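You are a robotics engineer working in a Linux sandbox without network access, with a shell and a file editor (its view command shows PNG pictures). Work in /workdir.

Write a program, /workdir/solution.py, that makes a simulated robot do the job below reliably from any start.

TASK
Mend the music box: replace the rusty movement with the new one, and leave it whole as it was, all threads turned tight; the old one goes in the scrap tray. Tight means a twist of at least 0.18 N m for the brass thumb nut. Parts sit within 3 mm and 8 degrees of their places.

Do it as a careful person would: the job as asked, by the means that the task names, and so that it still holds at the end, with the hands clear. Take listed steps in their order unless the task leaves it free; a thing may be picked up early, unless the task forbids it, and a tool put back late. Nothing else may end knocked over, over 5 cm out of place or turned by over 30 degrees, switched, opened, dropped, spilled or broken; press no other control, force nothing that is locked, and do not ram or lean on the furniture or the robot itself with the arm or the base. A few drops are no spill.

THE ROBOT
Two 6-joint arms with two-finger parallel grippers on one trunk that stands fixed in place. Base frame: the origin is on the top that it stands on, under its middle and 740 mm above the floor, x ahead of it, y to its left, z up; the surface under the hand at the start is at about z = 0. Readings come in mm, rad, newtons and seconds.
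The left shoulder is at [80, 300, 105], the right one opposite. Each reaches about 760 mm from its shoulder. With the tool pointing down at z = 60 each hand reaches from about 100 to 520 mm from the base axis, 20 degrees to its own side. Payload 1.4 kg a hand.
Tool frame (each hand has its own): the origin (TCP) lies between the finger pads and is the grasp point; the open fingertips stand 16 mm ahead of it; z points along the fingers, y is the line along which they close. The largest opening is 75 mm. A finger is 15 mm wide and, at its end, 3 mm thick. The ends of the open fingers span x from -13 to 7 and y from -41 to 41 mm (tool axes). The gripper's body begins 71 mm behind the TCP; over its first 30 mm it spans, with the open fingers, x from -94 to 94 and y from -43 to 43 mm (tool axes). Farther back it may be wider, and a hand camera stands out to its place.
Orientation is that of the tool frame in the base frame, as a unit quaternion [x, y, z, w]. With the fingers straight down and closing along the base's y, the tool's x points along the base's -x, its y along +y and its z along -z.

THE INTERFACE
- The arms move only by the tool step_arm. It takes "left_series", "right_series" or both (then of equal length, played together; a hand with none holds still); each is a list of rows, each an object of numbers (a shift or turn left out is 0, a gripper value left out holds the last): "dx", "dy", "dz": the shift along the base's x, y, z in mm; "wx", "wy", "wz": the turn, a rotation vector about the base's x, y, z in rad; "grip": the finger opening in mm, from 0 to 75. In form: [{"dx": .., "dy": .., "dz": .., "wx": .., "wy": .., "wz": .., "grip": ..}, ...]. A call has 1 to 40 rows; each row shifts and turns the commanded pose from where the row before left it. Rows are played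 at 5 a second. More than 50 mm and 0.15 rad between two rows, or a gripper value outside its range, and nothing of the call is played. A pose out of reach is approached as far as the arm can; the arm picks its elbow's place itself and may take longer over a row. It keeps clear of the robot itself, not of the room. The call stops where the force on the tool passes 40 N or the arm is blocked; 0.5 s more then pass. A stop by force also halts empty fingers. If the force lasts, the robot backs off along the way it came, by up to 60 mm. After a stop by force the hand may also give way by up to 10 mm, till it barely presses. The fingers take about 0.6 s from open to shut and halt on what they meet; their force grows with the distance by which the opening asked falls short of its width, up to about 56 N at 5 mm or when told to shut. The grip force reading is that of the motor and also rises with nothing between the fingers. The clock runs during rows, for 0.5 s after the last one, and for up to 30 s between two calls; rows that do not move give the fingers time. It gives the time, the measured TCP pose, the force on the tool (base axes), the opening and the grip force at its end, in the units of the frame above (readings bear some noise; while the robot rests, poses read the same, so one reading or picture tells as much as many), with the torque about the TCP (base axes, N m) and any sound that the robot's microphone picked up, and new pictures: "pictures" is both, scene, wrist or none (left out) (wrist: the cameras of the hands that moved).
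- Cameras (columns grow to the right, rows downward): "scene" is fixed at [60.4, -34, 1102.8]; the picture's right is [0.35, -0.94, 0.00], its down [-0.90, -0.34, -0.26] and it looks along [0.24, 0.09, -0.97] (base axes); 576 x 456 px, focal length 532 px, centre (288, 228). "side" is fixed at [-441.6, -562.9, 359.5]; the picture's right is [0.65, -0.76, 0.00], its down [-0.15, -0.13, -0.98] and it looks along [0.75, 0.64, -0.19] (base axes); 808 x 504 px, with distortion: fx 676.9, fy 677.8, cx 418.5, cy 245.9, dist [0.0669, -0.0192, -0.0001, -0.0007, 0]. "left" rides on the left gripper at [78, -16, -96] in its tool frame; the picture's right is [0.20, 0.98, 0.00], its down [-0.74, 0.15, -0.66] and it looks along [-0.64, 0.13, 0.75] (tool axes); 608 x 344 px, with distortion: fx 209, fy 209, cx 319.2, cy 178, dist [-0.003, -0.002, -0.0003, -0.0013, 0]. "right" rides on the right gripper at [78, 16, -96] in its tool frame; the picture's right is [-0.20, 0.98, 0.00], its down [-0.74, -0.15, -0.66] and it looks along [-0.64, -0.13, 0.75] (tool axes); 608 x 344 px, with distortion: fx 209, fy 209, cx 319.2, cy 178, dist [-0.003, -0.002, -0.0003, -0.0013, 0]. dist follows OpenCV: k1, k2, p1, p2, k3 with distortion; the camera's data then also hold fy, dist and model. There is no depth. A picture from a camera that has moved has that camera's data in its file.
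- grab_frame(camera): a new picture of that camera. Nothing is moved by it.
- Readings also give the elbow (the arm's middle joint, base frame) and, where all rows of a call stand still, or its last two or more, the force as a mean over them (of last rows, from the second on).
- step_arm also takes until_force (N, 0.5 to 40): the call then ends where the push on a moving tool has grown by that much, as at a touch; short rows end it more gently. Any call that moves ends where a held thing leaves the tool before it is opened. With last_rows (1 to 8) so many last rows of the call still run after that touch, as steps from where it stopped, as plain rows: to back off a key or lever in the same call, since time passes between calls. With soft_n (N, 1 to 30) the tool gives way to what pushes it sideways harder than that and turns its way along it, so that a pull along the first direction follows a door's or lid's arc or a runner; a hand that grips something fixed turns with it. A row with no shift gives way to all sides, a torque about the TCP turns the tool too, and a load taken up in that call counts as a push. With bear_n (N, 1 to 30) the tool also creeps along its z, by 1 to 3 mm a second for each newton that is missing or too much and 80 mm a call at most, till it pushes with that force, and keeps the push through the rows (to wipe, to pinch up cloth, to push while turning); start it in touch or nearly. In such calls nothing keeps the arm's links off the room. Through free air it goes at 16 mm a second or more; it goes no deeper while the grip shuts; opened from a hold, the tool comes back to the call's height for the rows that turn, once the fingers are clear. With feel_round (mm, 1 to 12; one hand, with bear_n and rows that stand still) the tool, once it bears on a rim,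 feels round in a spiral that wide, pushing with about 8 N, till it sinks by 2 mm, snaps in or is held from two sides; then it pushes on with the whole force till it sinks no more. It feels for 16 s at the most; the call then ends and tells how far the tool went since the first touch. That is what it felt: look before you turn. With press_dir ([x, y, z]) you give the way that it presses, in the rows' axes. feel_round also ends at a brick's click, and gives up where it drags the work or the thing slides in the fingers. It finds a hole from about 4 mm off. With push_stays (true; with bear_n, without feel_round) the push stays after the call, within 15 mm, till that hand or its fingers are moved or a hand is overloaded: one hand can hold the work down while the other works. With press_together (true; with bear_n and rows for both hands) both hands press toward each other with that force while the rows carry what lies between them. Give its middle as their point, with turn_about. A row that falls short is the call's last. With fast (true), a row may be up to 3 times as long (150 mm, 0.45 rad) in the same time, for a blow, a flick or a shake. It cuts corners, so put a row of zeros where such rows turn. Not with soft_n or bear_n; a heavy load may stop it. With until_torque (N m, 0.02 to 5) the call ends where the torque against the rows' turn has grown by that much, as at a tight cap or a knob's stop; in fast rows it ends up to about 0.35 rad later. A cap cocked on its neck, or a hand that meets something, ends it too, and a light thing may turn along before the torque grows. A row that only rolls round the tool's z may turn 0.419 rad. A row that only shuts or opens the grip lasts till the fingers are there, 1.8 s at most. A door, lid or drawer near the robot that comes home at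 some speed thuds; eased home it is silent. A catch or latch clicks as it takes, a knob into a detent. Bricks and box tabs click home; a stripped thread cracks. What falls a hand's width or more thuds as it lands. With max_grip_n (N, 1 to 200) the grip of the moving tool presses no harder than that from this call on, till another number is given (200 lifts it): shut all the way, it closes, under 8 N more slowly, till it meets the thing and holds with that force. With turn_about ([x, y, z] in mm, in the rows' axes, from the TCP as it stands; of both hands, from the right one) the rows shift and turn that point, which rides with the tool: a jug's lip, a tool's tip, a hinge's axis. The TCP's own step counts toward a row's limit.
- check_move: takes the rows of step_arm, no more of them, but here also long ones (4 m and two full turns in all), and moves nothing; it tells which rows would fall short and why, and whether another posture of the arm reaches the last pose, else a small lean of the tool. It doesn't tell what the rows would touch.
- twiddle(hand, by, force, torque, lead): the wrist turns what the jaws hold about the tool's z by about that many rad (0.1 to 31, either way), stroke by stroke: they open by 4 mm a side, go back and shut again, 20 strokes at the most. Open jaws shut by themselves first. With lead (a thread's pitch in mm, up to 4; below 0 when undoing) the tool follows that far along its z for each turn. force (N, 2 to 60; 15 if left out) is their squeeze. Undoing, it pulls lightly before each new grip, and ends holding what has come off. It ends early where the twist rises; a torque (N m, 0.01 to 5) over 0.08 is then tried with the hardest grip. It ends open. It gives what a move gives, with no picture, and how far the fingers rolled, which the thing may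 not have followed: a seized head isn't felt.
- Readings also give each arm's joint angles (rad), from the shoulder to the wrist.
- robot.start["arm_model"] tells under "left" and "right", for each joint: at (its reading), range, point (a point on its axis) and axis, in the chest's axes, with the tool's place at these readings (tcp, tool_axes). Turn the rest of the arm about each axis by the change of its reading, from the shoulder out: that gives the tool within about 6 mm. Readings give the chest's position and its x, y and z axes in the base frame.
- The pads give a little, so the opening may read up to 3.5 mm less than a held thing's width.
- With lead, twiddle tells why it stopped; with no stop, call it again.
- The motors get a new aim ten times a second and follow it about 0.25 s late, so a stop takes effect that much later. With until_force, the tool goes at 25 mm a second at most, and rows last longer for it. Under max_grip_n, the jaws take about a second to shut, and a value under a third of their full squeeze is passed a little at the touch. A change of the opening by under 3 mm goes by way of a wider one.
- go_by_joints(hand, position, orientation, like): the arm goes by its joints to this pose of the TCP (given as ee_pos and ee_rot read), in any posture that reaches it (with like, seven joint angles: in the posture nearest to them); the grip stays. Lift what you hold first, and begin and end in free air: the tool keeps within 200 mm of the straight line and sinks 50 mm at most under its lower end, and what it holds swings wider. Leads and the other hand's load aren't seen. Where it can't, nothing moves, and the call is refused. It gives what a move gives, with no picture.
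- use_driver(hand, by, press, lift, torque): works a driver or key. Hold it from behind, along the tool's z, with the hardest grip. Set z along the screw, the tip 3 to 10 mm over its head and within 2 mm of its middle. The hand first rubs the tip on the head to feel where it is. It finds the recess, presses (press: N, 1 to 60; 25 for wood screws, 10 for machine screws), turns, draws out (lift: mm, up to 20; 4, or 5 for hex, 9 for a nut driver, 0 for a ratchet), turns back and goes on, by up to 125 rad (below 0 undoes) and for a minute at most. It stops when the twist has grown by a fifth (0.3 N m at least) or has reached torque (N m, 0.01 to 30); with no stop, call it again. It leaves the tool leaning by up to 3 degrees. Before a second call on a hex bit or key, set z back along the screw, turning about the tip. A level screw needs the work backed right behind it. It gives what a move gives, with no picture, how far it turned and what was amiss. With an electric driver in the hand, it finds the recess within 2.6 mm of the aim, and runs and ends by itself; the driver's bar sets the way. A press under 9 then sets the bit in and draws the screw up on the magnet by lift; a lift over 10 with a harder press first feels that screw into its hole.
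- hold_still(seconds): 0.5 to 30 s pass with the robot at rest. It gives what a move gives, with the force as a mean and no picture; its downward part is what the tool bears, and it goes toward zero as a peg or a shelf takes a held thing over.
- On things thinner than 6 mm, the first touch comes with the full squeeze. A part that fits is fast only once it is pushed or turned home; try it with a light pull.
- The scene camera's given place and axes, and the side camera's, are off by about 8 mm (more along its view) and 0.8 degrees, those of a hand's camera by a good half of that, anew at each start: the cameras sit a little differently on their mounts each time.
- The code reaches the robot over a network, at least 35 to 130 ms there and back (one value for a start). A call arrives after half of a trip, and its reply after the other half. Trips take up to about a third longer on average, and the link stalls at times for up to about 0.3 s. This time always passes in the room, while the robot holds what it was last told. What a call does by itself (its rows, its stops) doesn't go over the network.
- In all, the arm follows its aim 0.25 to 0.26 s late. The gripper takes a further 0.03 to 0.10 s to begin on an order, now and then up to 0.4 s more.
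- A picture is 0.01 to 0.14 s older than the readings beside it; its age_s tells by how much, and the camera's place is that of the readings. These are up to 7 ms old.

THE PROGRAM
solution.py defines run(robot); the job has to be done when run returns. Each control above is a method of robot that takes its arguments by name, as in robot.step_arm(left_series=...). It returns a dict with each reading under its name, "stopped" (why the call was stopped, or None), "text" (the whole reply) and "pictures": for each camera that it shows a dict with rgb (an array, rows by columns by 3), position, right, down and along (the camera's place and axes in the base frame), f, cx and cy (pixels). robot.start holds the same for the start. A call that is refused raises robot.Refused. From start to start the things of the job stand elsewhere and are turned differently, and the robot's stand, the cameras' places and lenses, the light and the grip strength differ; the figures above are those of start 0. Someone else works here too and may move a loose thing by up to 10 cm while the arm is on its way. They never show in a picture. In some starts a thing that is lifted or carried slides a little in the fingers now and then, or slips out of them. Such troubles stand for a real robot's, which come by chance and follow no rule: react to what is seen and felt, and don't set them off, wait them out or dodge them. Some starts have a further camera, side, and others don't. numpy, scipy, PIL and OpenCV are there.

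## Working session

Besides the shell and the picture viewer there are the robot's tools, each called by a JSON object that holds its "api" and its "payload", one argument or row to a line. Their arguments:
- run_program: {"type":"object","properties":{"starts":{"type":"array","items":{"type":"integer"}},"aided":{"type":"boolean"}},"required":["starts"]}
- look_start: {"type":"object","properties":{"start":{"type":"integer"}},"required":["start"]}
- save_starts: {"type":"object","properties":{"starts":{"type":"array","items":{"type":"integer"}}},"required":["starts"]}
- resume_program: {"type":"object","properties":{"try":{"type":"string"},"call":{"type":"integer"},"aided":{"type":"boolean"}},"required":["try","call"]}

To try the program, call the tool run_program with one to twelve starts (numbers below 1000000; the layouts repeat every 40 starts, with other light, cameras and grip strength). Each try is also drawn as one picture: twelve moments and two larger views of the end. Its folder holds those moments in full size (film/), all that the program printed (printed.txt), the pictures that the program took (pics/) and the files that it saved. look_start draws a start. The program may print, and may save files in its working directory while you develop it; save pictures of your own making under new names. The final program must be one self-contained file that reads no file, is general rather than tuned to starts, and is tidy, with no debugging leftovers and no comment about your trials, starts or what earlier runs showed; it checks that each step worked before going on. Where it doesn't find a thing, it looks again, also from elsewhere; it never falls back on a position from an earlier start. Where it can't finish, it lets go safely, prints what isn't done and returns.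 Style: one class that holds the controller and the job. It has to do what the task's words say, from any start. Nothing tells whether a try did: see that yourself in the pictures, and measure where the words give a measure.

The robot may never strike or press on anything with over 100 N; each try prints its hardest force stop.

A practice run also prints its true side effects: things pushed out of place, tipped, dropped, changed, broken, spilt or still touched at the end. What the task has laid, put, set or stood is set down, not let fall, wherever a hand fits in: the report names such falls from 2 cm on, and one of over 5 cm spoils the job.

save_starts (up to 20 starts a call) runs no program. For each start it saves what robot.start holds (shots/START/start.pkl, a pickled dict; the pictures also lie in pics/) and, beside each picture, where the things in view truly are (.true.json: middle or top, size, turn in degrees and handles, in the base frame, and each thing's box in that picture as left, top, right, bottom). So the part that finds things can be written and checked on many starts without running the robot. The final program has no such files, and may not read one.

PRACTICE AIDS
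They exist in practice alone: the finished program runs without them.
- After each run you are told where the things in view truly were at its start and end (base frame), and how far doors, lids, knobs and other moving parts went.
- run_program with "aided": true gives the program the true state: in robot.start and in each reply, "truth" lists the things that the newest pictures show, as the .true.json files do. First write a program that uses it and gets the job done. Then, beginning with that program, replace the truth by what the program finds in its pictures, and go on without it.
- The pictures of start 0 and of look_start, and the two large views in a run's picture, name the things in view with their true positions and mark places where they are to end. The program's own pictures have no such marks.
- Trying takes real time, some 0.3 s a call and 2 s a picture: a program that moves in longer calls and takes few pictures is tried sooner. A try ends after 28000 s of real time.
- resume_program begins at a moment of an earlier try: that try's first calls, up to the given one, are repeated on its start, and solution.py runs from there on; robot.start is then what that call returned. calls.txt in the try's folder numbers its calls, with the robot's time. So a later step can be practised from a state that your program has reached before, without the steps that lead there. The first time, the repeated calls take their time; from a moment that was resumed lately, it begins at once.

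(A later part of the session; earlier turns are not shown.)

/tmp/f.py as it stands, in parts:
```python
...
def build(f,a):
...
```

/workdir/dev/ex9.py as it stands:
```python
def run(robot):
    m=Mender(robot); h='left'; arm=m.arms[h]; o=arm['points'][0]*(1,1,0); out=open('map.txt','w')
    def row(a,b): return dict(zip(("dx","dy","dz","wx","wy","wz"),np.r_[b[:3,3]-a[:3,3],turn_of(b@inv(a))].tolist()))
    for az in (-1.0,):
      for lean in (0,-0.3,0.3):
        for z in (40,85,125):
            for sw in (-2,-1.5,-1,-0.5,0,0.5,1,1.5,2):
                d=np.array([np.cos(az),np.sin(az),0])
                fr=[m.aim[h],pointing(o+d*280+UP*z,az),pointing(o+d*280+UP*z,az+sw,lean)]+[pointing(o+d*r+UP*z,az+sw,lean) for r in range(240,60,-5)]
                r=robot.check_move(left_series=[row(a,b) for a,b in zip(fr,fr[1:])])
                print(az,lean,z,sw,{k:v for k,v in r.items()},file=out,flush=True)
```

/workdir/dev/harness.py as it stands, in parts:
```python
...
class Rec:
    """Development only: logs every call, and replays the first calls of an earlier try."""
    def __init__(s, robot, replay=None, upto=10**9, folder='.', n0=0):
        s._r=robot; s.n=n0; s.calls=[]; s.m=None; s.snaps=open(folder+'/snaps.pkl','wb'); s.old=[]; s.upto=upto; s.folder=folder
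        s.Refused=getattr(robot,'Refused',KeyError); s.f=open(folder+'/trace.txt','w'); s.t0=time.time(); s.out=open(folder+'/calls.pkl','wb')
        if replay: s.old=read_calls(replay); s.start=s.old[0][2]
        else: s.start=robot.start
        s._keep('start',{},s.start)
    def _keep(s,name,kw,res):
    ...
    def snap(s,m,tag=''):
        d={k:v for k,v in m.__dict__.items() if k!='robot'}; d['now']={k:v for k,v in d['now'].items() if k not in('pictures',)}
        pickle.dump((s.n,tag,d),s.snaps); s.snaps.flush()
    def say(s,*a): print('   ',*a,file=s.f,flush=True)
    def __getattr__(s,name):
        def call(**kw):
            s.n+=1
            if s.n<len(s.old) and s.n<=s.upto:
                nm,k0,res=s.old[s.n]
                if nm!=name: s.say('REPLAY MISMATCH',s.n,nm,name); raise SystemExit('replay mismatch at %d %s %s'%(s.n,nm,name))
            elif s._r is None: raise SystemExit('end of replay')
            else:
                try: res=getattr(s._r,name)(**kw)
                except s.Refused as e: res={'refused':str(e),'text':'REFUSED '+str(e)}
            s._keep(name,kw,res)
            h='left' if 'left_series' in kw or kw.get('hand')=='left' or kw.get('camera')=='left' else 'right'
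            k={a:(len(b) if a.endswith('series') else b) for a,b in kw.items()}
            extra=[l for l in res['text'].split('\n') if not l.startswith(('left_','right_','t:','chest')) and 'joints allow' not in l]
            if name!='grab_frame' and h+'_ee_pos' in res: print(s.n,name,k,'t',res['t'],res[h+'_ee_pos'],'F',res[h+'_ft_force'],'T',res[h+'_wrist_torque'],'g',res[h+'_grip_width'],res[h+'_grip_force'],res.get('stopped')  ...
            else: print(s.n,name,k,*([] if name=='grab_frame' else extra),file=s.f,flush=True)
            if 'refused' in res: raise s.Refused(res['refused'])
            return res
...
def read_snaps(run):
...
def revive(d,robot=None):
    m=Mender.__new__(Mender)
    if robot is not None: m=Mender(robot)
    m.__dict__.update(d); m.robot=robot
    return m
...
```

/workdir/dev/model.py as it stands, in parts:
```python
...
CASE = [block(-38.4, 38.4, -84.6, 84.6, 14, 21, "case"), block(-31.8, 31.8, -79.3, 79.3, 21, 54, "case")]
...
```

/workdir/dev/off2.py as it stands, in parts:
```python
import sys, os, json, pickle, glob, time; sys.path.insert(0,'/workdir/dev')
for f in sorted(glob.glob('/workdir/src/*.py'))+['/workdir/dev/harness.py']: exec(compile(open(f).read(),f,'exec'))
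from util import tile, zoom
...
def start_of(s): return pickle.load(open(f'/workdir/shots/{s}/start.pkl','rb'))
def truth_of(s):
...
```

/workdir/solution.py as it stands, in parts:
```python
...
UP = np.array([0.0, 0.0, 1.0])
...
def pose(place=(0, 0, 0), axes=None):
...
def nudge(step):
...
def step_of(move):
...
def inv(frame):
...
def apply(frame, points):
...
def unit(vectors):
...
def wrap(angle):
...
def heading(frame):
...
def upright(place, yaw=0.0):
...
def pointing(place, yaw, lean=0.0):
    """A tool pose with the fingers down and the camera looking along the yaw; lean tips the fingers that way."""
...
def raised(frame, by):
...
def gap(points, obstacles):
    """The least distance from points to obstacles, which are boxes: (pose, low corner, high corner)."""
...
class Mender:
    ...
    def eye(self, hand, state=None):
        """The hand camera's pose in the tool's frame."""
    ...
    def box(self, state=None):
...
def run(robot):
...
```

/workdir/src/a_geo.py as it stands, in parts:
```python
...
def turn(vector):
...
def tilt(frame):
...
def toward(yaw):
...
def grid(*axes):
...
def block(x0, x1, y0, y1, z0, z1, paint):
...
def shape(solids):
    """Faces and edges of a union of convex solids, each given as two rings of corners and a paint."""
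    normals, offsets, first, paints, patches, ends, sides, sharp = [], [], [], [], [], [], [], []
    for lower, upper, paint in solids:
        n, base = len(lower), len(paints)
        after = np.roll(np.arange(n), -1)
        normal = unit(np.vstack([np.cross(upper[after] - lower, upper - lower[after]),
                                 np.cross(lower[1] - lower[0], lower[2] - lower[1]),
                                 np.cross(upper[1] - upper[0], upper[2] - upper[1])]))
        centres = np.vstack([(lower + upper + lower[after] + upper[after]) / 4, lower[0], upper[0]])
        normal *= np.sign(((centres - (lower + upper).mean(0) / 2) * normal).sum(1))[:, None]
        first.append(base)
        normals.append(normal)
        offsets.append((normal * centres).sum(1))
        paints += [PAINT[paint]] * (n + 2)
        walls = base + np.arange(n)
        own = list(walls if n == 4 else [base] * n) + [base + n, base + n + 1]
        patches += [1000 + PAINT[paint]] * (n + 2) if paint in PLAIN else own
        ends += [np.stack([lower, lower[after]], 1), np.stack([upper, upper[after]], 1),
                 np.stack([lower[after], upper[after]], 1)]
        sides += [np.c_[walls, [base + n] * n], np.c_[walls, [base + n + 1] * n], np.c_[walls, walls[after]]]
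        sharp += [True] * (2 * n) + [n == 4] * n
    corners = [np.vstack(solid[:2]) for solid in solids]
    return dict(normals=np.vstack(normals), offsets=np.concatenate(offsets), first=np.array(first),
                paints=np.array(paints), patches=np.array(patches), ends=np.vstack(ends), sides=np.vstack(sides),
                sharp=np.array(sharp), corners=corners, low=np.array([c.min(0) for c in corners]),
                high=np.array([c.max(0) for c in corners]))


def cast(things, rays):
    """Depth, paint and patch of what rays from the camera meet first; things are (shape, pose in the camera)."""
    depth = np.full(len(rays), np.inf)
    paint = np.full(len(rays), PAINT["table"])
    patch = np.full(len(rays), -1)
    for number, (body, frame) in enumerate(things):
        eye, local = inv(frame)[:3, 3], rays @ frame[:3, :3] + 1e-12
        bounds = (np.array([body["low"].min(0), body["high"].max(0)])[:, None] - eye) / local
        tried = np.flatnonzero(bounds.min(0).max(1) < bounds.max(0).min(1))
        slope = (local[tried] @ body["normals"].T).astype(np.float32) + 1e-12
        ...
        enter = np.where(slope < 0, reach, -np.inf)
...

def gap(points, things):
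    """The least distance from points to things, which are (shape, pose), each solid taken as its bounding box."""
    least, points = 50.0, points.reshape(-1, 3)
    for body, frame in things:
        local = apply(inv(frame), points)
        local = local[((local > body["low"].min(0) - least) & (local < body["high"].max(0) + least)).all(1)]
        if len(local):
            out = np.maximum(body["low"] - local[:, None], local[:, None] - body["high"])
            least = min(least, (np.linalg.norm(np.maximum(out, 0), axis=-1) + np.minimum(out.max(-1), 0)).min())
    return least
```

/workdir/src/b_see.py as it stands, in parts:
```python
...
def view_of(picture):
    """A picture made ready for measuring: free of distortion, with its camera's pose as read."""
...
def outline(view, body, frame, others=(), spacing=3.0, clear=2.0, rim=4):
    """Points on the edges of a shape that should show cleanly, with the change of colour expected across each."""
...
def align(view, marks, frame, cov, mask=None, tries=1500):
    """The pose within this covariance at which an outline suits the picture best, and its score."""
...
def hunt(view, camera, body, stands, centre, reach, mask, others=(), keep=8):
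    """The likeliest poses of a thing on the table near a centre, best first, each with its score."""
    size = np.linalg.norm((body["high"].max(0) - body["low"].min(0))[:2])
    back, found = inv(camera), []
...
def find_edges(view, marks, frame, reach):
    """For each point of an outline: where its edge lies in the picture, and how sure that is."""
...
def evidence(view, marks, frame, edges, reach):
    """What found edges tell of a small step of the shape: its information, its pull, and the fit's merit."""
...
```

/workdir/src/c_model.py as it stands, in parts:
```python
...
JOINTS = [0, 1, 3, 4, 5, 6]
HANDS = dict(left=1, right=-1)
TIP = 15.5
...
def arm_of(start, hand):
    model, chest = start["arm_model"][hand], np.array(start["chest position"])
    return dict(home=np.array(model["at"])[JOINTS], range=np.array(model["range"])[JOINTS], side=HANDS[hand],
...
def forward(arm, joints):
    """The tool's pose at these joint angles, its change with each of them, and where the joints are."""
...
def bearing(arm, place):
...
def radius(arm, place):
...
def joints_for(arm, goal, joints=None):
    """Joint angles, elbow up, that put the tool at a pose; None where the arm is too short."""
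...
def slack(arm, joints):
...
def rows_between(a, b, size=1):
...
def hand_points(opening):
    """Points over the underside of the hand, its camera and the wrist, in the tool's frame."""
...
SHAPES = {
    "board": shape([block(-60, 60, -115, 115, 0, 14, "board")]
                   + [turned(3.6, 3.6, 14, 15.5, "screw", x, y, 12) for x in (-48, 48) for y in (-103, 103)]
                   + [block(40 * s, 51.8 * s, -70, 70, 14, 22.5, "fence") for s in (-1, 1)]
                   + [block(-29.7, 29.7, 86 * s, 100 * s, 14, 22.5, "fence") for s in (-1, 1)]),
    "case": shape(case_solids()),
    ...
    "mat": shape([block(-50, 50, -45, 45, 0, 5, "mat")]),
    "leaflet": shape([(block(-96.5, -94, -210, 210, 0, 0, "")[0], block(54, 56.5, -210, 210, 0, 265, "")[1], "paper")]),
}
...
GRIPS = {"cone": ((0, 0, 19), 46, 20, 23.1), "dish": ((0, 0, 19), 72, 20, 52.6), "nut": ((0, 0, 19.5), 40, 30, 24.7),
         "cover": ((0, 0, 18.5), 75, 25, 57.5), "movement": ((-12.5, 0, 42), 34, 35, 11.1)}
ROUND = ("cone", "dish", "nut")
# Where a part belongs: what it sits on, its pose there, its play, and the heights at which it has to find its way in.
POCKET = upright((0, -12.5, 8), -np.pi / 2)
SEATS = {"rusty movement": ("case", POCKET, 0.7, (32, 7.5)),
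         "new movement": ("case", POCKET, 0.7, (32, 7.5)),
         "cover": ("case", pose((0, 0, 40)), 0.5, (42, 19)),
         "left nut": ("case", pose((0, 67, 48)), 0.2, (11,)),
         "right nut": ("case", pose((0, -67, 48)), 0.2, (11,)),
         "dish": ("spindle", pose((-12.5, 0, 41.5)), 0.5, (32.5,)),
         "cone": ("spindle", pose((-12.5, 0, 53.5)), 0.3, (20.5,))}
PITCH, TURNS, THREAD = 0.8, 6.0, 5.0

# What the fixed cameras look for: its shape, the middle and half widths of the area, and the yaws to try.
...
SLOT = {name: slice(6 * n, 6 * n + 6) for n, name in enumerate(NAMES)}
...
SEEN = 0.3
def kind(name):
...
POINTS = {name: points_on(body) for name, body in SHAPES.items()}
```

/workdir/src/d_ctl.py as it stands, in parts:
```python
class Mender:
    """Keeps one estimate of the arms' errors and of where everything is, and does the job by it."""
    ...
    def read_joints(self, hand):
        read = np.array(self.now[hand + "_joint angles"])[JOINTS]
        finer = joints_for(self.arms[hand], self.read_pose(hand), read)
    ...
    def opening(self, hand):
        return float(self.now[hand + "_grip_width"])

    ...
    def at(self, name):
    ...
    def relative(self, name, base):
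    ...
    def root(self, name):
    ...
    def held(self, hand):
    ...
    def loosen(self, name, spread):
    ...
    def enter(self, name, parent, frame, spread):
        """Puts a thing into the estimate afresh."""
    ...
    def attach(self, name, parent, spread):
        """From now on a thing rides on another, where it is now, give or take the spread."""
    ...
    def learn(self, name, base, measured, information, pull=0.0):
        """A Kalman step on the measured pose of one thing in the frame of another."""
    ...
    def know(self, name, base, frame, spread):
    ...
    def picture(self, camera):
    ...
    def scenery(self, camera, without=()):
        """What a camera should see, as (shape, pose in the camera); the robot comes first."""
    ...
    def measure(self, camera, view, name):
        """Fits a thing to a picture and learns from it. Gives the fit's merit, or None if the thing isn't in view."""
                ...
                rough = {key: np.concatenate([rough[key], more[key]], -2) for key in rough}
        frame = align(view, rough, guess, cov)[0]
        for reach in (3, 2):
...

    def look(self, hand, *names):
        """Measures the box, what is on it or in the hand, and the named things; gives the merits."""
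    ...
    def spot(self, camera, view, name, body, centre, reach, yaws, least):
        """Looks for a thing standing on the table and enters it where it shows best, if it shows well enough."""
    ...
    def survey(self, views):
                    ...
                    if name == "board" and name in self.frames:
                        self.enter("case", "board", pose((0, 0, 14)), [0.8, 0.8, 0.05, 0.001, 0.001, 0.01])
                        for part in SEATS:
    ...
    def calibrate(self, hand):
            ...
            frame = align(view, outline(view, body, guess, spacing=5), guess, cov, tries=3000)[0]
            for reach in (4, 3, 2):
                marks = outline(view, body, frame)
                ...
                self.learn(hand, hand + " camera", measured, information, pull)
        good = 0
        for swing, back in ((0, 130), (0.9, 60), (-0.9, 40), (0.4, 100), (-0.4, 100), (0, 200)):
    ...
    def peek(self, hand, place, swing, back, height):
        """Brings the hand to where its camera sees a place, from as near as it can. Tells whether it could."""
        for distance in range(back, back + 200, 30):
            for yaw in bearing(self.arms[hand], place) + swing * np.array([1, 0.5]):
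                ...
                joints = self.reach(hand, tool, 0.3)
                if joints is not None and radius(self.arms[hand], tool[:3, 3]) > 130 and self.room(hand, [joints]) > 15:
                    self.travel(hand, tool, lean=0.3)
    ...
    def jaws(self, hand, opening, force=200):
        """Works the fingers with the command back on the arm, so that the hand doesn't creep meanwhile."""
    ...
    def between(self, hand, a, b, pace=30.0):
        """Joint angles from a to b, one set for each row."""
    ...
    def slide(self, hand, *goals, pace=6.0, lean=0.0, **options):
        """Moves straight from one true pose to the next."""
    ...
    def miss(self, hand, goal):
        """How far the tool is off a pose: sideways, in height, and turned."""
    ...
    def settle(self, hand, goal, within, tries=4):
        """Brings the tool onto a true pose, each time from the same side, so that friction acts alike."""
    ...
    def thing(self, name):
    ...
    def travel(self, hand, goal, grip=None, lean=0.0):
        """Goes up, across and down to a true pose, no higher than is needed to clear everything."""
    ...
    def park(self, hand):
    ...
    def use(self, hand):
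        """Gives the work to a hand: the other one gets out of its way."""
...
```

```bash
cd /workdir; cat >> src/b_see.py <<'E'


def refine(view, body, others, guess, cov, frame, reaches=(3, 2)):
    """Fits a shape's edges from a rough pose, given a guess and its covariance: the pose and its evidence, or None."""
    for reach in reaches:
        marks = outline(view, body, frame, others)
        if len(marks["points"]) < 8:
            return None
        edges = find_edges(view, marks, frame, reach)
        for _ in range(3):
            information, pull, merit = evidence(view, marks, frame, edges, reach)
            measured, off = frame, step_of(inv(guess) @ frame)
            frame = guess @ nudge(cov @ np.linalg.solve(np.eye(6) + information @ cov, pull + information @ off))
    return measured, information, pull, merit
E
python3 - <<'E'
s=open('src/d_ctl.py').read()
a=s.index('        frame = align(view, rough, guess, cov)[0]'); b=s.index('    def look(')
s=s[:a]+'''        fit = refine(view, SHAPES[name], others, guess, cov, align(view, rough, guess, cov)[0])
        if fit and fit[3] > SEEN:
            self.learn(name, camera + " camera", *fit[:3])
        return fit and fit[3]

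'''+s[b:]
a=s.index('            for reach in (4, 3, 2):'); b=s.index('        good = 0')
s=s[:a]+'''            fit = refine(view, body, (), guess, cov, frame, (4, 3, 2))
            if fit and fit[3] > SEEN:
                self.learn(hand, hand + " camera", *fit[:3])
'''+s[b:]
open('src/d_ctl.py','w').write(s)
E
cat > src/e_job.py <<'E'

    # ------------------------------------------------------------ planning

    def seat(self, name):
        parent, frame = SEATS[name][:2]
        return self.spindle if parent == "spindle" else parent, frame

    def play_of(self, name):
        play = SEATS[name][2]
        return [play, play, 0.2, 0.003, 0.003, 0.001 if kind(name) in ROUND else play / 40]

    def goals(self, name, base):
        """The poses that put a part in the tray or in its place on the box."""
        if base == "tray":
            return [self.at("tray") @ upright(UP * 4, n * np.pi / 4) for n in range(8)]
        parent, frame = self.seat(name)
        return [self.at(parent) @ frame @ upright(UP * 0, n * np.pi / 12) for n in range(24 if kind(name) in ROUND else 1)]

    def efforts(self, hand, name, tools, base=None):
        """How awkward each of these tool poses is for taking or leaving a part on a base; infinite if it can't be."""
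        arm, known = self.arms[hand], {}
        obstacles, points = self.obstacles(hand, [name, base]), hand_points(GRIPS[kind(name)][1])
        lift = SEATS[name][3][0] + 4 if base == "board" else 25
        for tool in tools:
            key = (np.round(tool, 2) + 0).tobytes()
            if key not in known:
                known[key], lean = np.inf, np.pi - tilt(tool)
                low = self.reach(hand, tool) if base != "board" or lean < 0.25 else None
                high = None if low is None else self.reach(hand, raised(tool, lift))
                if high is not None:
                    room = gap(apply(np.array([raised(tool, by) for by in (0, lift, 60)]), points), obstacles)
                    if room > 5:
                        known[key] = (0.1 / min(slack(arm, low), slack(arm, high), 0.5) + 12 / min(room, 30) + 3 * lean
                                      + max(190 - radius(arm, tool[:3, 3]), 0) / 25)
            yield known[key]

    def clear_of_body(self, hand, tool):
        """Asks the robot about poses near an arm's foot."""
        arm = self.arms[hand]
        if radius(arm, tool[:3, 3]) > 215:
            return True
        out = bearing(arm, tool[:3, 3])
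        way = [self.joints[hand]] + [self.reach(hand, frame, 0.3, 0.0) for frame in (
            pointing(arm["foot"] + toward(out) * 260 + UP * 140, out), raised(tool, 60), pose(-4 * toward(out) - 4 * UP) @ tool)]
        if any(joints is None for joints in way):
            return False
        path = sum((self.between(hand, a, b, 130) for a, b in zip(way, way[1:])), [])
        poses = [self.aim[hand]] + [forward(arm, joints)[0] for joints in path]
        rows = [rows_between(a, b, 100)[0] for a, b in zip(poses, poses[1:])]
        short = self.robot.check_move(**{hand + "_series": rows}).get(hand + " hand would fall short", "")
        return str(len(rows)) not in short.split("(")[0].replace(",", " ").split()

    def options(self, name, frame, base, goal_base):
        """The ways to take a part at a pose, best first: (effort, hand, grasp). Those that also serve its goal win."""
        yaws = (-np.pi / 2, np.pi / 2) if name == "cover" else np.arange(24) * np.pi / 12
        leans = (0, 0.25, 0.5) if kind(name) == "movement" and base != "board" else (0,)
        grasps = [pointing(GRIPS[kind(name)][0], yaw, lean) for yaw in yaws for lean in leans]
        options = []
        for hand in HANDS:
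            here = self.efforts(hand, name, [frame @ grasp for grasp in grasps], base)
            usable = [(cost, grasp) for cost, grasp in zip(here, grasps) if cost < np.inf]
            later = np.zeros(len(usable))
            if goal_base and usable:
                goals = self.goals(name, goal_base)
                there = self.efforts(hand, name, [goal @ grasp for _, grasp in usable for goal in goals], goal_base)
                later = np.minimum(np.reshape(list(there), (len(usable), -1)).min(1), RELAY)
            change = 0.3 * (hand != self.active)
            options += [(cost + more + change, hand, grasp) for (cost, grasp), more in zip(usable, later)]
        return sorted(options, key=lambda option: option[0])

    def base(self, name):
        """What a thing is on, other than the bare table."""
        if self.root(name) != name:
            return self.root(name)
        under = [other for other in ("tray", "mat") if other in self.frames and other != name]
        return next((other for other in under if gap(apply(self.at(name), POINTS[name]), [self.thing(other)]) < 1), None)

    def choose(self, name, goal_base):
        for _, hand, grasp in self.options(name, self.at(name), self.base(name), goal_base):
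            if self.clear_of_body(hand, self.at(name) @ grasp):
                return hand, grasp
        raise RuntimeError("no hand can get at the " + name)

    def free_spot(self, hand, name, goal_base):
        """A pose on the table for the part in the hand; with a goal, one from which some hand can take it there."""
        arm, here, grasp = self.arms[hand], self.at(name), inv(self.frames[name])
        target = self.goals(name, goal_base)[0][:3, 3] if goal_base else here[:3, 3]
        places = [place for place in grid(np.arange(110, 460, 25), np.arange(-425, 426, 25), [0])
                  if 200 < radius(arm, place) < 440]
        places.sort(key=lambda place: np.linalg.norm(place - here[:3, 3]) + np.linalg.norm(place - target)
                    + 4 * max(abs(radius(arm, place) - 290) - 60, 0))
        things = self.obstacles(hand, ["mat"])
        del things[1]
        mat = [self.thing("mat")] if "mat" in self.frames else []
        best, tried = (np.inf, None), 0
        for place in places:
            if gap(place, things) < 50:
                continue
            frames = [upright(place, heading(here) + n * np.pi / 8) for n in range(16)]
            frames = [frame for frame in frames for points in [apply(frame, POINTS[name])]
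                      if gap(points, things) > 38 and gap(points, mat) > 20 and np.abs(points[:, 1]).max() < 460]
            costs = list(self.efforts(hand, name, [frame @ grasp for frame in frames]))
            for cost, frame in sorted(zip(costs, frames), key=lambda entry: entry[0])[:4 if goal_base else 1]:
                if cost < best[0] and goal_base:
                    cost += min([option[0] for option in self.options(name, frame, None, goal_base)], default=np.inf)
                cost += tried * 0.05 + 0.1 * abs(wrap(heading(frame) - heading(here)))
                if cost < best[0]:
                    best = cost, frame
            tried += min(costs, default=np.inf) < np.inf
            if tried > 40 or tried > 5 and best[0] < (RELAY if goal_base else 2):
                break
        if best[1] is None:
            raise RuntimeError("there is no free spot for the " + name)
        return best[1]

    # ------------------------------------------------------------ finding loose things

    def yaws(self, name):
        if kind(name) in ROUND:
            return [0.0]
        return np.arange(16) * np.pi / 8 if kind(name) == "movement" else heading(self.at(name)) + np.arange(-1.5, 1.6, 0.15)

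    def confirm(self, hand, name):
        """Checks with the hand's camera that a loose thing is where it is taken to be, and finds it anew if not."""
        before = self.at(name)
        if name in self.unsure:
            self.look(hand)
        elif self.look(hand, name)[name] > SEEN + 0.1:
            return True
        for reach in (25, 130):
            if (self.spot(hand, self.view, name, SHAPES[name], before[:3, 3] * (1, 1, 0), (reach, reach), self.yaws(name), 0.4)
                    and (self.measure(hand, self.view, name) or 0) > SEEN):
                self.unsure.discard(name)
                return np.abs(step_of(inv(before) @ self.at(name)) / [10, 10, 10, 1, 1, 0.25]).max() < 1
        self.search(name, before)
        return False

    def search(self, name, last):
        """Looks for a thing that isn't where it was, with the hands out of the way."""
        self.park(self.active)
        for camera in [camera for camera in ("scene", "side") if camera + " camera" in self.frames]:
            view = self.picture(camera)
            for centre, reach in ((last[:3, 3] * (1, 1, 0), (130, 130)), ((260, 0, 0), (280, 520))):
                if self.spot(camera, view, name, SHAPES[name], centre, reach, self.yaws(name), 0.35):
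                    self.unsure.add(name)
                    return
        raise RuntimeError("the %s can't be found" % name)

    # ------------------------------------------------------------ taking and leaving parts

    def above(self, name):
        """How far the tool has to rise from its grasp of a part for the fingertips to be well over it."""
        return SHAPES[name]["high"][:, 2].max() - GRIPS[kind(name)][0][2] + TIP + 12

    def approach(self, hand, name, grasp):
        """Brings the open fingers round a part. Tells whether it was still where the grasp was planned."""
        loose = self.root(name) == name
        self.travel(hand, raised(self.at(name) @ grasp, self.above(name) + 15 * loose), GRIPS[kind(name)][1], 0.5)
        if loose and not self.confirm(hand, name):
            return False
        if not loose:
            self.look(hand)
        goal = self.at(name) @ grasp
        self.slide(hand, raised(goal, self.above(name)), goal, lean=0.5, free=True)
        if self.look(hand, name)[name] < SEEN and loose:
            self.slide(hand, raised(goal, self.above(name)), lean=0.5)
            self.unsure.add(name)
            return False
        self.settle(hand, self.at(name) @ grasp, 1.5, 2)
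        return True

    def grip(self, hand, name, force=None):
        _, _, usual, width = GRIPS[kind(name)]
        if abs(self.jaws(hand, 0, force or usual) - width) > 3:
            raise RuntimeError("the fingers didn't close on the " + name)

    def hold(self, hand, name):
        """Takes a gripped part as riding in the hand, midway between the fingers and flat on their pads."""
        self.attach(name, hand, [0.4, 0.4, 0.4, 0.01, 0.01, 0.01])
        frame, point = self.frames[name], GRIPS[kind(name)][0]
        across = frame[1, :3] * ((1, 0, 0) if name == "cover" else (1, 1, 0))
        square = Rotation.align_vectors([(0, 1, 0)], [frame[:3, :3] @ unit(across)])[0].as_matrix()
        self.frames[name] = pose(apply(frame, point) * (1, 0, 1), square @ frame[:3, :3]) @ pose(-np.array(point))

    def take_up(self, name, goal_base):
        self.use(self.choose(name, goal_base)[0])
        hand, grasp = self.choose(name, goal_base)
        self.use(hand)
        if self.approach(hand, name, grasp):
            seated = self.root(name) == "board"
            self.grip(hand, name)
            self.hold(hand, name)
            self.slide(hand, raised(self.at(hand), SEATS[name][3][0] + 5 if seated else 20), lean=0.2)
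            self.loosen("case", np.multiply([0.4, 0.4, 0, 0, 0, 0.004], seated))
            self.check_grip(hand, name)

    def check_grip(self, hand, name):
        """Sees how the part lies in the fingers now."""
        if abs(self.opening(hand) - GRIPS[kind(name)][3]) > 3:
            raise RuntimeError("the %s is not in the fingers" % name)
        if self.look(hand)[name] < SEEN:
            self.loosen(name, [2, 2, 3, 0.08, 0.08, 0.08])
            self.measure(hand, self.view, name)

    def release(self, hand, name, parent):
        self.jaws(hand, min(GRIPS[kind(name)][3] + 14, 75))
        self.attach(name, parent, [0.8, 0.8, 1, 0.03, 0.03, 0.001 if kind(name) in ROUND else 0.03])

    def set_down(self, hand, name, goal):
        """Lowers the part in the hand until it stands, lets go and rises."""
        self.travel(hand, raised(goal, 15) @ inv(self.frames[name]), lean=0.3)
        self.check_grip(hand, name)
        for depth in (6, 10, 14):
            self.slide(hand, raised(goal, -depth) @ inv(self.frames[name]), pace=4)
            if self.at(name)[2, 3] - goal[2, 3] > 3 - depth:
                break
        self.release(hand, name, None)
        self.know(name, None, upright((*self.at(name)[:2, 3], goal[2, 3]), heading(self.at(name))),
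                  [np.inf, np.inf, 0.05, 0.002, 0.002, np.inf])
        self.slide(hand, raised(self.at(hand), self.above(name)), pace=10, lean=0.5)
        if self.look(hand, name)[name] < SEEN:
            self.unsure.add(name)

    def fit(self, hand, name, goal):
        """Lowers the part in the hand into its place on the box and lets go."""
        parent, seat = self.seat(name)
        local = inv(self.at(parent)) @ goal
        mouths, floor = SEATS[name][3], THREAD * (kind(name) == "nut")

        def over(by, shift=(0, 0, 0)):
            return pose(shift) @ raised(self.at(parent) @ local, by) @ inv(self.frames[name])

        def height():
            return (inv(local) @ self.relative(name, parent)[0])[2, 3]

        self.travel(hand, over(mouths[0] + 14), lean=0.4)
        self.check_grip(hand, name)
        for mouth in mouths:
            self.slide(hand, over(max(height() - 3, mouth + 5)), over(mouth + 5), lean=0.2, free=True)
            self.check_grip(hand, name)
            for shift in PROBES:
                self.settle(hand, over(mouth + 3.5, shift), 0.6)
                if not any(shift):
                    self.look(hand)
                    self.settle(hand, over(mouth + 3.5), 0.6)
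                self.slide(hand, over(mouth - 8, shift), pace=2)
                if height() < mouth - 3.5:
                    break
                self.slide(hand, over(mouth + 5, shift), lean=0.2)
            else:
                raise RuntimeError("the %s doesn't go in" % name)
        for depth in (4, 8):
            self.slide(hand, raised(self.at(hand), floor - depth - height()), pace=4)
            if height() < floor + 1:
                break
        self.release(hand, name, parent)
        self.slide(hand, raised(self.at(hand), self.above(name)), pace=8, lean=0.5)
        self.loosen("case", [0.4, 0.4, 0, 0, 0, 0.004])
        self.look(hand)
        off = step_of(inv(raised(local, floor)) @ self.frames[name])
        if np.linalg.norm(off[:3]) > 3 or np.linalg.norm(off[3:5]) > 0.07:
            raise RuntimeError("the %s doesn't sit right" % name)
        self.know(name, parent, raised(local, floor), self.play_of(name)[:5] + [np.inf])

    def deliver(self, hand, name, base):
        """Takes the part in the hand to the tray or the box, or failing that nearer to it. Tells whether it got there."""
        goals = self.goals(name, base) if base else []
        costs = list(self.efforts(hand, name, [goal @ inv(self.frames[name]) for goal in goals], base))
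        if min(costs, default=np.inf) > RELAY:
            self.set_down(hand, name, self.free_spot(hand, name, base))
            return base is None
        goal = goals[np.argmin([cost + 0.1 * abs(wrap(heading(goal) - heading(self.at(name))))
                                for cost, goal in zip(costs, goals)])]
        if base == "board":
            self.fit(hand, name, goal)
            return True
        local = inv(self.at("tray")) @ goal
        self.travel(hand, raised(goal, 40) @ inv(self.frames[name]), lean=0.4)
        if not self.confirm(hand, "tray"):
            return False
        self.set_down(hand, name, self.at("tray") @ local)
        return True

    def bring(self, name, base=None):
        """Brings a part to the box, the tray or a free spot on the table, whatever goes wrong on the way."""
        for _ in range(12):
            try:
                if self.root(name) not in HANDS:
                    self.take_up(name, base)
                elif self.deliver(self.root(name), name, base):
                    return
            except RuntimeError as setback:
                print("Trying again:", setback)
                self.recover(name)
        raise RuntimeError("the %s couldn't be moved" % name)

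    def recover(self, name):
        hand = self.active
        if self.root(name) == hand and abs(self.opening(hand) - GRIPS[kind(name)][3]) > 3:
            self.attach(name, None, [1] * 6)
            self.unsure.add(name)
            self.search(name, self.at(name))
        elif self.root(name) != hand:
            self.jaws(hand, GRIPS[kind(name)][1])
            self.slide(hand, raised(self.at(hand), 25), lean=0.5)

    # ------------------------------------------------------------ the thumb nuts

    def swing(self, name):
        """The hand that can roll farthest round a nut, and the lowest and highest yaw of that roll."""
        place, best = apply(self.at(name), GRIPS["nut"][0]), (-np.inf, None, 0, 0)
        for hand, arm in self.arms.items():
            yaws = bearing(arm, place) + np.arange(-1.8, 1.81, 0.15)
            costs = list(self.efforts(hand, name, [pointing(place, yaw) for yaw in yaws], "board"))
            for low in range(len(yaws)):
                for high in range(low + 5, len(yaws)):
                    worth = yaws[high] - yaws[low] - 0.3 * max(costs[low:high + 1]) - 0.1 * (hand != self.active)
                    best = max(best, (worth, hand, yaws[low], yaws[high]), key=lambda entry: entry[0])
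        if best[1] is None:
            raise RuntimeError("no hand can turn the " + name)
        return best[1:]

    def come_to(self, name, end):
        """Brings a hand round a nut at one end of its roll: 0 for the lowest yaw, 1 for the highest."""
        self.use(self.swing(name)[0])
        hand, *ends = self.swing(name)
        self.use(hand)
        self.approach(hand, name, inv(self.at(name)) @ pointing(apply(self.at(name), GRIPS["nut"][0]), ends[end]))
        return hand, *ends

    def roll(self, hand, name, start, end, lift=0.0, gripped=True, **options):
        """Rolls the hand round a nut from one yaw to another; a gripped nut follows its thread."""
        place, rise = apply(self.at(name), GRIPS["nut"][0]), gripped * (end - start) / (2 * np.pi) * PITCH
        n = int(abs(end - start) / 0.3) + 1
        path = [self.reach(hand, pointing(place + UP * (rise + lift) * share, start + (end - start) * share), 0.1, 0.0)
                for share in np.arange(1, n + 1) / n]
        if any(joints is None for joints in path):
            raise RuntimeError("the roll round the %s is out of reach" % name)
        whole = self.play(hand, path, fast=n > 1, free=not gripped, **options)
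        self.frames[name] = raised(self.frames[name], rise * whole)
        return whole

    def unscrew(self, name):
        """Turns a nut off its stud and lifts it."""
        hand, low, high = self.come_to(name, 0)
        left = (THREAD - self.frames[name][2, 3] + self.seat(name)[1][2, 3] - 0.2) / PITCH * 2 * np.pi + 1.5
        strokes = int(left / (high - low)) + 1
        high = low + left / strokes
        for stroke in range(strokes + 4):
            self.grip(hand, name, 200 if stroke == 0 else None)
            self.roll(hand, name, low, high, 1.0 if stroke < strokes - 1 else 2.5)
            if stroke >= strokes - 1 and self.comes_off(hand, name):
                return
            self.jaws(hand, 36)
            self.roll(hand, name, high, low, gripped=False, rest=1)
        raise RuntimeError("the %s doesn't come off" % name)

    def comes_off(self, hand, name):
        """Lifts a gripped nut a little, and all the way if the case doesn't come along."""
        start, case = self.at(hand), self.frames["case"]
        self.slide(hand, raised(start, 8), pace=4)
        view = self.picture(hand)
        self.measure(hand, view, "board")
        spare = self.frames[name], self.parent.pop(name)
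        marks = outline(view, SHAPES["cover"], self.relative("cover", hand + " camera")[0],
                        self.scenery(hand, ["cover", name]), 4.0, 1.0)
        self.parent[name] = spare[1]
        self.frames[name] = raised(self.frames[name], self.at(hand)[2, 3] - start[2, 3] + 2)
        self.hold(hand, name)
        self.loosen(name, [1, 1, 1.5, 0.02, 0.02, 0])
        self.slide(hand, raised(self.at(hand), 12))
        self.loosen("case", [0.6, 0.6, 0, 0, 0, 0.006])
        self.check_grip(hand, name)
        return True

    def tighten(self, name):
        """Runs a nut down its stud with a light grip, then tightens it by small steps with the hardest."""
        hand, low, high = self.come_to(name, 1)
        running, seat = [], self.seat(name)[1]
        for _ in range(int((TURNS + 2) * 2 * np.pi / (high - low)) + 1):
            self.grip(hand, name)
            free = self.roll(hand, name, high, low, until_torque=0.15)
            running += [self.now[hand + "_wrist_torque"][2]] * free
            self.jaws(hand, 36)
            self.frames[name][2, 3] = max(self.frames[name][2, 3], seat[2, 3])
            self.roll(hand, name, low + (heading(self.at(hand)) + np.pi - low + 0.5) % (2 * np.pi) - 0.5, high,
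                      gripped=False, rest=1)
            if not free:
                break
        self.settle(hand, pointing(apply(self.at(name), GRIPS["nut"][0]), high), 1.0, 2)
        self.grip(hand, name, 200)
        twist, idle = 0.0, np.median(running or [0.1])
        for yaw in np.arange(high, max(low, high - 2.0), -0.08):
            self.roll(hand, name, yaw, yaw - 0.08, rest=2)
            twist = max(twist, self.now[hand + "_wrist_torque"][2] - idle)
            if twist > TIGHT:
                break
        self.jaws(hand, 40)
        self.slide(hand, raised(self.at(hand), self.above(name)), pace=8)
        self.loosen("case", [0.6, 0.6, 0, 0, 0, 0.006])
        self.loosen(name, [0, 0, 1.5, 0, 0, 0])
        self.look(hand)
        if twist < 0.22 or self.frames[name][2, 3] > seat[2, 3] + 2:
            raise RuntimeError("the %s isn't tight" % name)

    # ------------------------------------------------------------ the job

    def prepare(self):
        missing = self.survey({camera: view_of(picture) for camera, picture in self.robot.start["pictures"].items()
                               if camera == "scene"})
        for hand in HANDS:
            self.park(hand)
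        if missing:
            missing = self.survey({camera: self.picture(camera) for camera in ("scene", "side") if camera + " camera" in self.frames})
        if set(missing) - {"mat", "leaflet"}:
            raise RuntimeError("not found: " + ", ".join(missing))

    def take_nut_off(self, name):
        self.unscrew(name)
        self.bring(name)

    def renew(self):
        self.bring("new movement", "board")
        self.spindle = "new movement"

    def steps(self):
        nuts = ["left nut", "right nut"]
        return ([("find the things", self.prepare)]
                + [("take off the " + name, lambda name=name: self.bring(name)) for name in ("cone", "dish")]
                + [("take off the " + name, lambda name=name: self.take_nut_off(name)) for name in nuts]
                + [("take off the cover", lambda: self.bring("cover")),
                   ("scrap the rusty movement", lambda: self.bring("rusty movement", "tray")),
                   ("fit the new movement", self.renew),
                   ("fit the cover", lambda: self.bring("cover", "board"))]
                + [step for name in nuts[::-1] for step in (("fit the " + name, lambda name=name: self.bring(name, "board")),
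                                                            ("tighten the " + name, lambda name=name: self.tighten(name)))]
                + [("fit the " + name, lambda name=name: self.bring(name, "board")) for name in ("dish", "cone")]
                + [("clear the hands", lambda: self.park(self.active))])
E
python3 - <<'E'
s=open('/workdir/src/c_model.py').read()
s=s.replace('''PITCH, TURNS, THREAD = 0.8, 6.0, 5.0
''','''PITCH, TURNS, THREAD, TIGHT = 0.8, 6.0, 5.0, 0.3
PROBES = [(0, 0, 0)] * 2 + [tuple(toward(angle) * 2.2) for angle in np.arange(6) * np.pi / 3]
RELAY = 6.0
''')
open('/workdir/src/c_model.py','w').write(s)
E
cat > dev/wrap.py <<'E'

def _wrap(name,after):
    f=getattr(Mender,name)
    def g(self,*a,**k):
        r=f(self,*a,**k); after(self,r,*a,**k); return r
    setattr(Mender,name,g)
TN={'case':'music box case','cover':'pale wooden cover','dish':'silver ring dish','cone':'pink ring cone','tray':'scrap tray','mat':'blue parts mat'}
def _short(n): return n.replace(' movement','').replace('left ','L').replace('right ','R')
def _look(m,r,hand,*names):
    R=m.robot; b=inv(m.at('board')); hn=m.held(hand)
    R.say('look',' '.join('%s %.2f'%(_short(n),q) for n,q in r.items() if q),'| tool',apply(b,m.at(hand)[:3,3]).round(1),*( ['held',apply(b,m.at(hn)[:3,3]).round(1),'in hand',m.frames[hn][:3,3].round(1),'tilt %.1f'%np.degrees(tilt(m.at(hn)))] if hn else []))
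    T=R.truth; c=[t for t in T if t['name']==TN['case']]
    want=[n for n in ([hn] if hn else [])+list(names)]
    for n in want:
        R.say('truth',_short(n),[(t['centre'],t['yaw'],t.get('tilt'),t['foot_top_z'][0]) for t in T if t['name']==TN.get(n,'brass thumb nut' if 'nut' in n else n)],'est',m.at(n)[:3,3].round(1),'%.0f'%np.degrees(heading(m.at(n))),'board',m.at('board')[:2,3].round(1))
    R.snap(m,'look')
_wrap('look',_look)
_wrap('settle',lambda m,r,h,goal,*a,**k: m.robot.say('settled',np.array(m.miss(h,goal))*[1,1,57]))
_wrap('spot',lambda m,r,cam,view,name,*a: m.robot.say('spot',cam,name,r,*([m.at(name)[:3,3].round(),'%.0f'%np.degrees(heading(m.at(name)))] if r else [])))
_wrap('choose',lambda m,r,name,gb: m.robot.say('choose',name,r[0],'yaw %.2f'%wrap(heading(m.at(name)@r[1])+np.pi),'lean %.2f'%(np.pi-tilt(r[1]))))
_wrap('free_spot',lambda m,r,*a: m.robot.say('free spot',r[:3,3],'%.2f'%heading(r)))
_wrap('swing',lambda m,r,*a: m.robot.say('swing',r))
_wrap('calibrate',lambda m,r,h: m.robot.say('calibrated',np.degrees(m.state[SLOT[h]]),m.at('board')[:2,3]))
_wrap('recover',lambda m,r,n: m.robot.say('RECOVERED',n))
def develop(robot,resume=None,stop=None):
    first=0; t0=time.time()
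    if resume:
        n,tag,d=[s for s in read_snaps(resume[0]) if s[0]==resume[1] and s[1].startswith('step')][-1]; robot=Rec(robot,n0=n); m=revive(d,robot); first=int(tag.split()[1])
    else: robot=Rec(robot); m=Mender(robot)
    for i,(label,step) in enumerate(m.steps()):
        if i<first: continue
        if i==stop: break
        robot.say('STEP',i,label,'call',robot.n,'t',m.now['t'],'real %.0f cpu %.0f'%(time.time()-t0,time.process_time())); robot.snap(m,'step %d'%i)
        try: step()
        except Exception: robot.say('FAILED',traceback.format_exc()); print('FAILED',label); return
    robot.say('DONE',m.now['t'],'real %.0f cpu %.0f'%(time.time()-t0,time.process_time())); robot.snap(m,'step %d'%i)
E
python3 - <<'E'
s=open('/workdir/dev/harness.py').read()
s=s.replace("s._r=robot; s.n=n0;","s._r=robot; s.truth=[]; s.n=n0;")
s=s.replace("            s._keep(name,kw,res)\n","            s._keep(name,kw,res); s.truth=res.get('truth') or s.truth\n")
s=s.replace("if k!='robot'}","if k not in('robot','view')}").replace("    if robot is not None: m=Mender(robot)\n","")
open('/workdir/dev/harness.py','w').write(s)
E
cat > dev/build.sh <<'E'
#!/bin/bash
# usage: build.sh "args of develop"
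cd /workdir; (cat src/[a-e]_*.py dev/harness.py dev/wrap.py; echo "def run(robot): develop(robot,$1)") > solution.py; python3 -m py_compile solution.py
E
chmod +x dev/build.sh; sed -i "s#glob.glob('/workdir/src/\*.py'))+\['/workdir/dev/harness.py'\]: exec(compile(open(f).read(),f,'exec'))#glob.glob('/workdir/src/[a-c]_*.py')): exec(compile(open(f).read(),f,'exec'))\nopen('/tmp/cls.py','w').write(open('/workdir/src/d_ctl.py').read()+open('/workdir/src/e_job.py').read())\nfor f in ('/tmp/cls.py','/workdir/dev/harness.py'): exec(compile(open(f).read(),f,'exec'))#" dev/off2.py; head -5 dev/off2.py
```

```text
import sys, os, json, pickle, glob, time; sys.path.insert(0,'/workdir/dev')
for f in sorted(glob.glob('/workdir/src/[a-c]_*.py')): exec(compile(open(f).read(),f,'exec'))
open('/tmp/cls.py','w').write(open('/workdir/src/d_ctl.py').read()+open('/workdir/src/e_job.py').read())
for f in ('/tmp/cls.py','/workdir/dev/harness.py'): exec(compile(open(f).read(),f,'exec'))
from util import tile, zoom
```

```bash
cd /workdir; python3 - <<'E'
s=open('src/e_job.py').read()
a=s.index('        start, case = self.at(hand), self.frames["case"]'); b=s.index('    def tighten(')
s=s[:a]+'''        start, (_, seat) = self.at(hand), self.seat(name)
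        self.hold(hand, name)
        self.slide(hand, raised(start, 9), pace=4)
        self.loosen(name, [0.5, 0.5, 1.5, 0.01, 0.01, 0])
        self.loosen("case", [0.6, 0.6, 2, 0.03, 0.03, 0.006])
        self.look(hand)
        caught = (self.frames["case"] @ seat)[2, 3] > (CASE @ seat)[2, 3] + 3.5
        self.loosen("case", [0.5, 0.5, 5 * caught, 0.1 * caught, 0.1 * caught, 0])
        self.know("case", "board", CASE, [1, 1, 0.05, 0.001, 0.001, 0.02])
        self.slide(hand, start if caught else raised(start, 20))
        if caught:
            self.enter(name, "case", raised(seat, THREAD - 0.5), self.play_of(name))
        return not caught

'''+s[b:]
open('src/e_job.py','w').write(s)
s=open('src/d_ctl.py').read().replace('"board", pose((0, 0, 14)),','"board", CASE,'); open('src/d_ctl.py','w').write(s)
s=open('src/c_model.py').read().replace('POCKET = upright','CASE = pose((0, 0, 14))\nPOCKET = upright'); open('src/c_model.py','w').write(s)
E
cat > dev/dry.py <<'E'
exec(open('/workdir/dev/off2.py').read())
class Fake:
    def __init__(s,st):
        s.start=st; s.now={k:v for k,v in st.items() if k not in('pictures','arm_model')}; s.arms={h:arm_of(st,h) for h in HANDS}
        s.q={h:np.array(st[h+'_joint angles'])[JOINTS] for h in HANDS}; s.cmd={h:pose(st[h+'_ee_pos'],Rotation.from_quat(st[h+'_ee_rot']).as_matrix()) for h in HANDS}; s.log=[]; s.worst=(99,)
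    def step_arm(s,**k):
        h='left' if 'left_series' in k else 'right'; path=[]
        for r in k[h+'_series']:
            c=s.cmd[h]; s.cmd[h]=pose(c[:3,3]+[r.get(a,0) for a in('dx','dy','dz')],turn([r.get(a,0) for a in('wx','wy','wz')])@c[:3,:3])
            s.q[h]=joints_for(s.arms[h],s.cmd[h],s.q[h]); path.append(s.q[h]); assert slack(s.arms[h],s.q[h])>-0.01
            if 'grip' in r: s.now[h+'_grip_width']=r['grip']
        m=s.m
        if s.watch:
            room=m.room(h,path,s.now[h+'_grip_width'])
            if room<s.worst[0]: s.worst=(round(room,1),s.label)
        f=s.cmd[h]; q=np.zeros(7); q[JOINTS]=s.q[h]
        s.now=dict(s.now,**{h+'_ee_pos':f[:3,3],h+'_ee_rot':Rotation.from_matrix(f[:3,:3]).as_quat(),h+'_joint angles':q,'stopped':None,'text':'','t':s.now['t']+0.6+0.2*len(path),h+'_wrist_torque':[0,0,0.5]})
        return s.now
    def check_move(s,**k): return {}
class Dry(Mender):
    def look(s,h,*n): return {k:1.0 for k in SHAPES}
    def confirm(s,h,n): return True
    def calibrate(s,h):
        ok=[s.peek(h,s.at('board')[:3,3],sw,b,170) for sw,b in((0,130),(0.9,60),(-0.9,40))]; assert all(ok),ok; s.calibrated.add(h)
    def grip(s,h,n,f=None): s.robot.now[h+'_grip_width']=GRIPS[kind(n)][3]; s.now=s.robot.now; s.robot.log.append(h[0].upper()) if s.robot.log[-1:]!=[h[0].upper()] else 0
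    def travel(s,h,goal,grip=None,lean=0.0):
        s.robot.watch=True; Mender.travel(s,h,goal,grip,lean); s.robot.watch=False
    def release(s,h,n,p):
        Mender.release(s,h,n,p)
        if p: s.frames[n][2,3]=s.seat(n)[1][2,3]+THREAD*(kind(n)=='nut')
        else: s.robot.log.append('%s(%d,%d)'%(n.split()[0][:3],*s.at(n)[:2,3]))
    def know(s,n,b,f,sp):
        if b is None: s.frames[n]=f
    def tighten(s,n):
        h,lo,hi=s.come_to(n,1); s.roll(h,n,hi,lo); s.frames[n]=s.seat(n)[1]; s.slide(h,raised(s.at(h),22)); s.robot.log.append('%s%.1f'%(h[0],hi-lo))
    def choose(s,n,gb):
        h,g=Mender.choose(s,n,gb); r=radius(s.arms[h],(s.at(n)@g)[:3,3]); l=np.pi-tilt(s.at(n)@g)
        if n=='new movement' and (r<190 or l>0.2): s.robot.log.append('[r%d l%.1f]'%(r,l))
        return h,g
    def prepare(s):
        T=s.T; P=lambda t,dy=0,z=0: upright(t['centre'][:2]+[z],np.radians(t['yaw']+dy))
        s.enter('board',None,P(T['music box case'],90),[0]*6); s.enter('case','board',CASE,[0]*6)
        for p in SEATS:
            if p!='new movement': s.enter(p,*s.seat(p),[0]*6)
        for n,t,dy in(('tray','scrap tray',0),('mat','blue parts mat',0),('leaflet','leaflet',90),('new movement','new movement',0)): s.enter(n,None,P(T[t],dy,T[t]['foot_top_z'][0]),[0]*6)
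        for h in HANDS: s.park(h); s.drag[h]*=0
for n in map(int,sys.argv[1:]):
    t0=time.time(); r=Fake(start_of(n)); m=r.m=Dry(r); m.T=truth_of(n); r.watch=False
    for h in HANDS: m.drag[h]*=0
    try:
        for r.label,step in m.steps(): step()
    except Exception as e: print(n,'FAIL',r.label,repr(e)); traceback.print_exc() if not isinstance(e,RuntimeError) else 0
    print(n,'t%d cpu%d'%(r.now['t'],time.time()-t0),r.worst,' '.join(r.log),flush=True)
E
export OMP_NUM_THREADS=1 OPENBLAS_NUM_THREADS=1; timeout 500 python3 dev/dry.py 0 38 2>&1 | tail -20
```

```text
    for r.label,step in m.steps(): step()
                                   ~~~~^^
  File "/tmp/cls.py", line 794, in <lambda>
    + [("take off the " + name, lambda name=name: self.bring(name)) for name in ("cone", "dish")]
                                                  ~~~~~~~~~~^^^^^^
  File "/tmp/cls.py", line 656, in bring
    self.take_up(name, base)
    ~~~~~~~~~~~~^^^^^^^^^^^^
  File "/tmp/cls.py", line 553, in take_up
    self.use(self.choose(name, goal_base)[0])
    ~~~~~~~~^^^^^^^^^^^^^^^^^^^^^^^^^^^^^^^^^
  File "/tmp/cls.py", line 367, in use
    self.calibrate(hand)
    ~~~~~~~~~~~~~~^^^^^^
  File "/workdir/dev/dry.py", line 24, in calibrate
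    ok=[s.peek(h,s.at('board')[:3,3],sw,b,170) for sw,b in((0,130),(0.9,60),(-0.9,40))]; assert all(ok),ok; s.calibrated.add(h)
                                                                                                ~~~^^^^
AssertionError: [False, True, True]
38 FAIL take off the cone AssertionError([False, True, True])
38 t19 cpu1 (np.float64(-73.8), 'find the things') 
```

```bash
cd /workdir; python3 - <<'E'
s=open('src/a_geo.py').read()
a=s.index('def gap(')
s=s[:a]+'''def gap(points, things):
    """About the least distance from points to things, which are (shape, pose); 50 at most."""
    least, points = 50.0, points.reshape(-1, 3)
    for body, frame in things:
        local = apply(inv(frame), points)
        local = local[((local > body["low"] - max(least, 0)) & (local < body["high"] + max(least, 0))).all(1)]
        if len(local):
            outside = local @ body["normals"].T - body["offsets"]
            least = min(least, np.maximum.reduceat(outside, body["first"], axis=1).min())
    return least
'''
s=s.replace('''low=np.array([c.min(0) for c in corners]),
                high=np.array([c.max(0) for c in corners]))''','''low=np.vstack(corners).min(0), high=np.vstack(corners).max(0))''')
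s=s.replace('body["low"].min(0), body["high"].max(0)','body["low"], body["high"]')
open('src/a_geo.py','w').write(s)
s=open('src/b_see.py').read().replace('body["high"].max(0) - body["low"].min(0)','body["high"] - body["low"]'); open('src/b_see.py','w').write(s)
s=open('src/e_job.py').read().replace('["high"][:, 2].max()','["high"][2]'); open('src/e_job.py','w').write(s)
s=open('src/c_model.py').read().replace('block(-96.5, -94, -210','block(-96.5, 96.5, -210'); open('src/c_model.py','w').write(s)
s=open('src/d_ctl.py').read()
s=s.replace('for distance in range(back, back + 200, 30):','for distance in sorted(range(0, 340, 20), key=lambda distance: abs(distance - back)):').replace('self.room(hand, [joints]) > 15','self.room(hand, [joints]) > 20')
open('src/d_ctl.py','w').write(s)
E
export OMP_NUM_THREADS=1 OPENBLAS_NUM_THREADS=1; sed -i 's/(round(room,1),s.label)/(int(room),s.label)/' dev/dry.py; timeout 280 python3 dev/dry.py 0 1 > /tmp/o1 2>&1 & timeout 280 python3 dev/dry.py 38 30 >/tmp/o2 2>&1; wait; tail -n 20 /tmp/o1 /tmp/o2
```

```text
==> /tmp/o1 <==
0 t493 cpu8 (11, 'take off the cover') L con(335,349) L dis(360,424) L lef(410,349) L rig(236,0) L cov(136,-100) L rus(321,-103) L l3.6 L l3.6 L
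1 t514 cpu40 (11, 'take off the dish') L con(160,100) L dis(310,324) L lef(385,299) L rig(160,0) L cov(285,424) L rus(111,-75) L rus(356,-146) L l3.6 L l3.6 L

==> /tmp/o2 <==
Trying again: there is no free spot for the cover
Trying again: there is no free spot for the cover
Trying again: there is no free spot for the cover
Trying again: there is no free spot for the cover
Trying again: there is no free spot for the cover
Trying again: there is no free spot for the cover
Trying again: there is no free spot for the cover
Trying again: there is no free spot for the cover
Trying again: there is no free spot for the cover
Trying again: there is no free spot for the cover
38 FAIL take off the cover RuntimeError("the cover couldn't be moved")
38 t273 cpu6 (6, 'find the things') L con(110,49) L dis(235,424) L lef(261,350) L rig(111,-75) L
Trying again: the new movement doesn't sit right
Trying again: the new movement doesn't sit right
Trying again: the new movement doesn't sit right
Trying again: the new movement doesn't sit right
Trying again: the new movement doesn't sit right
Trying again: the new movement doesn't sit right
30 FAIL fit the new movement RuntimeError("the new movement couldn't be moved")
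30 t486 cpu8 (11, 'take off the dish') R con(160,-24) R dis(110,-99) L lef(285,149) R rig(160,50) R cov(285,-373) R rus(368,-220) [r112 l0.0] [r112 l0.0] R
```

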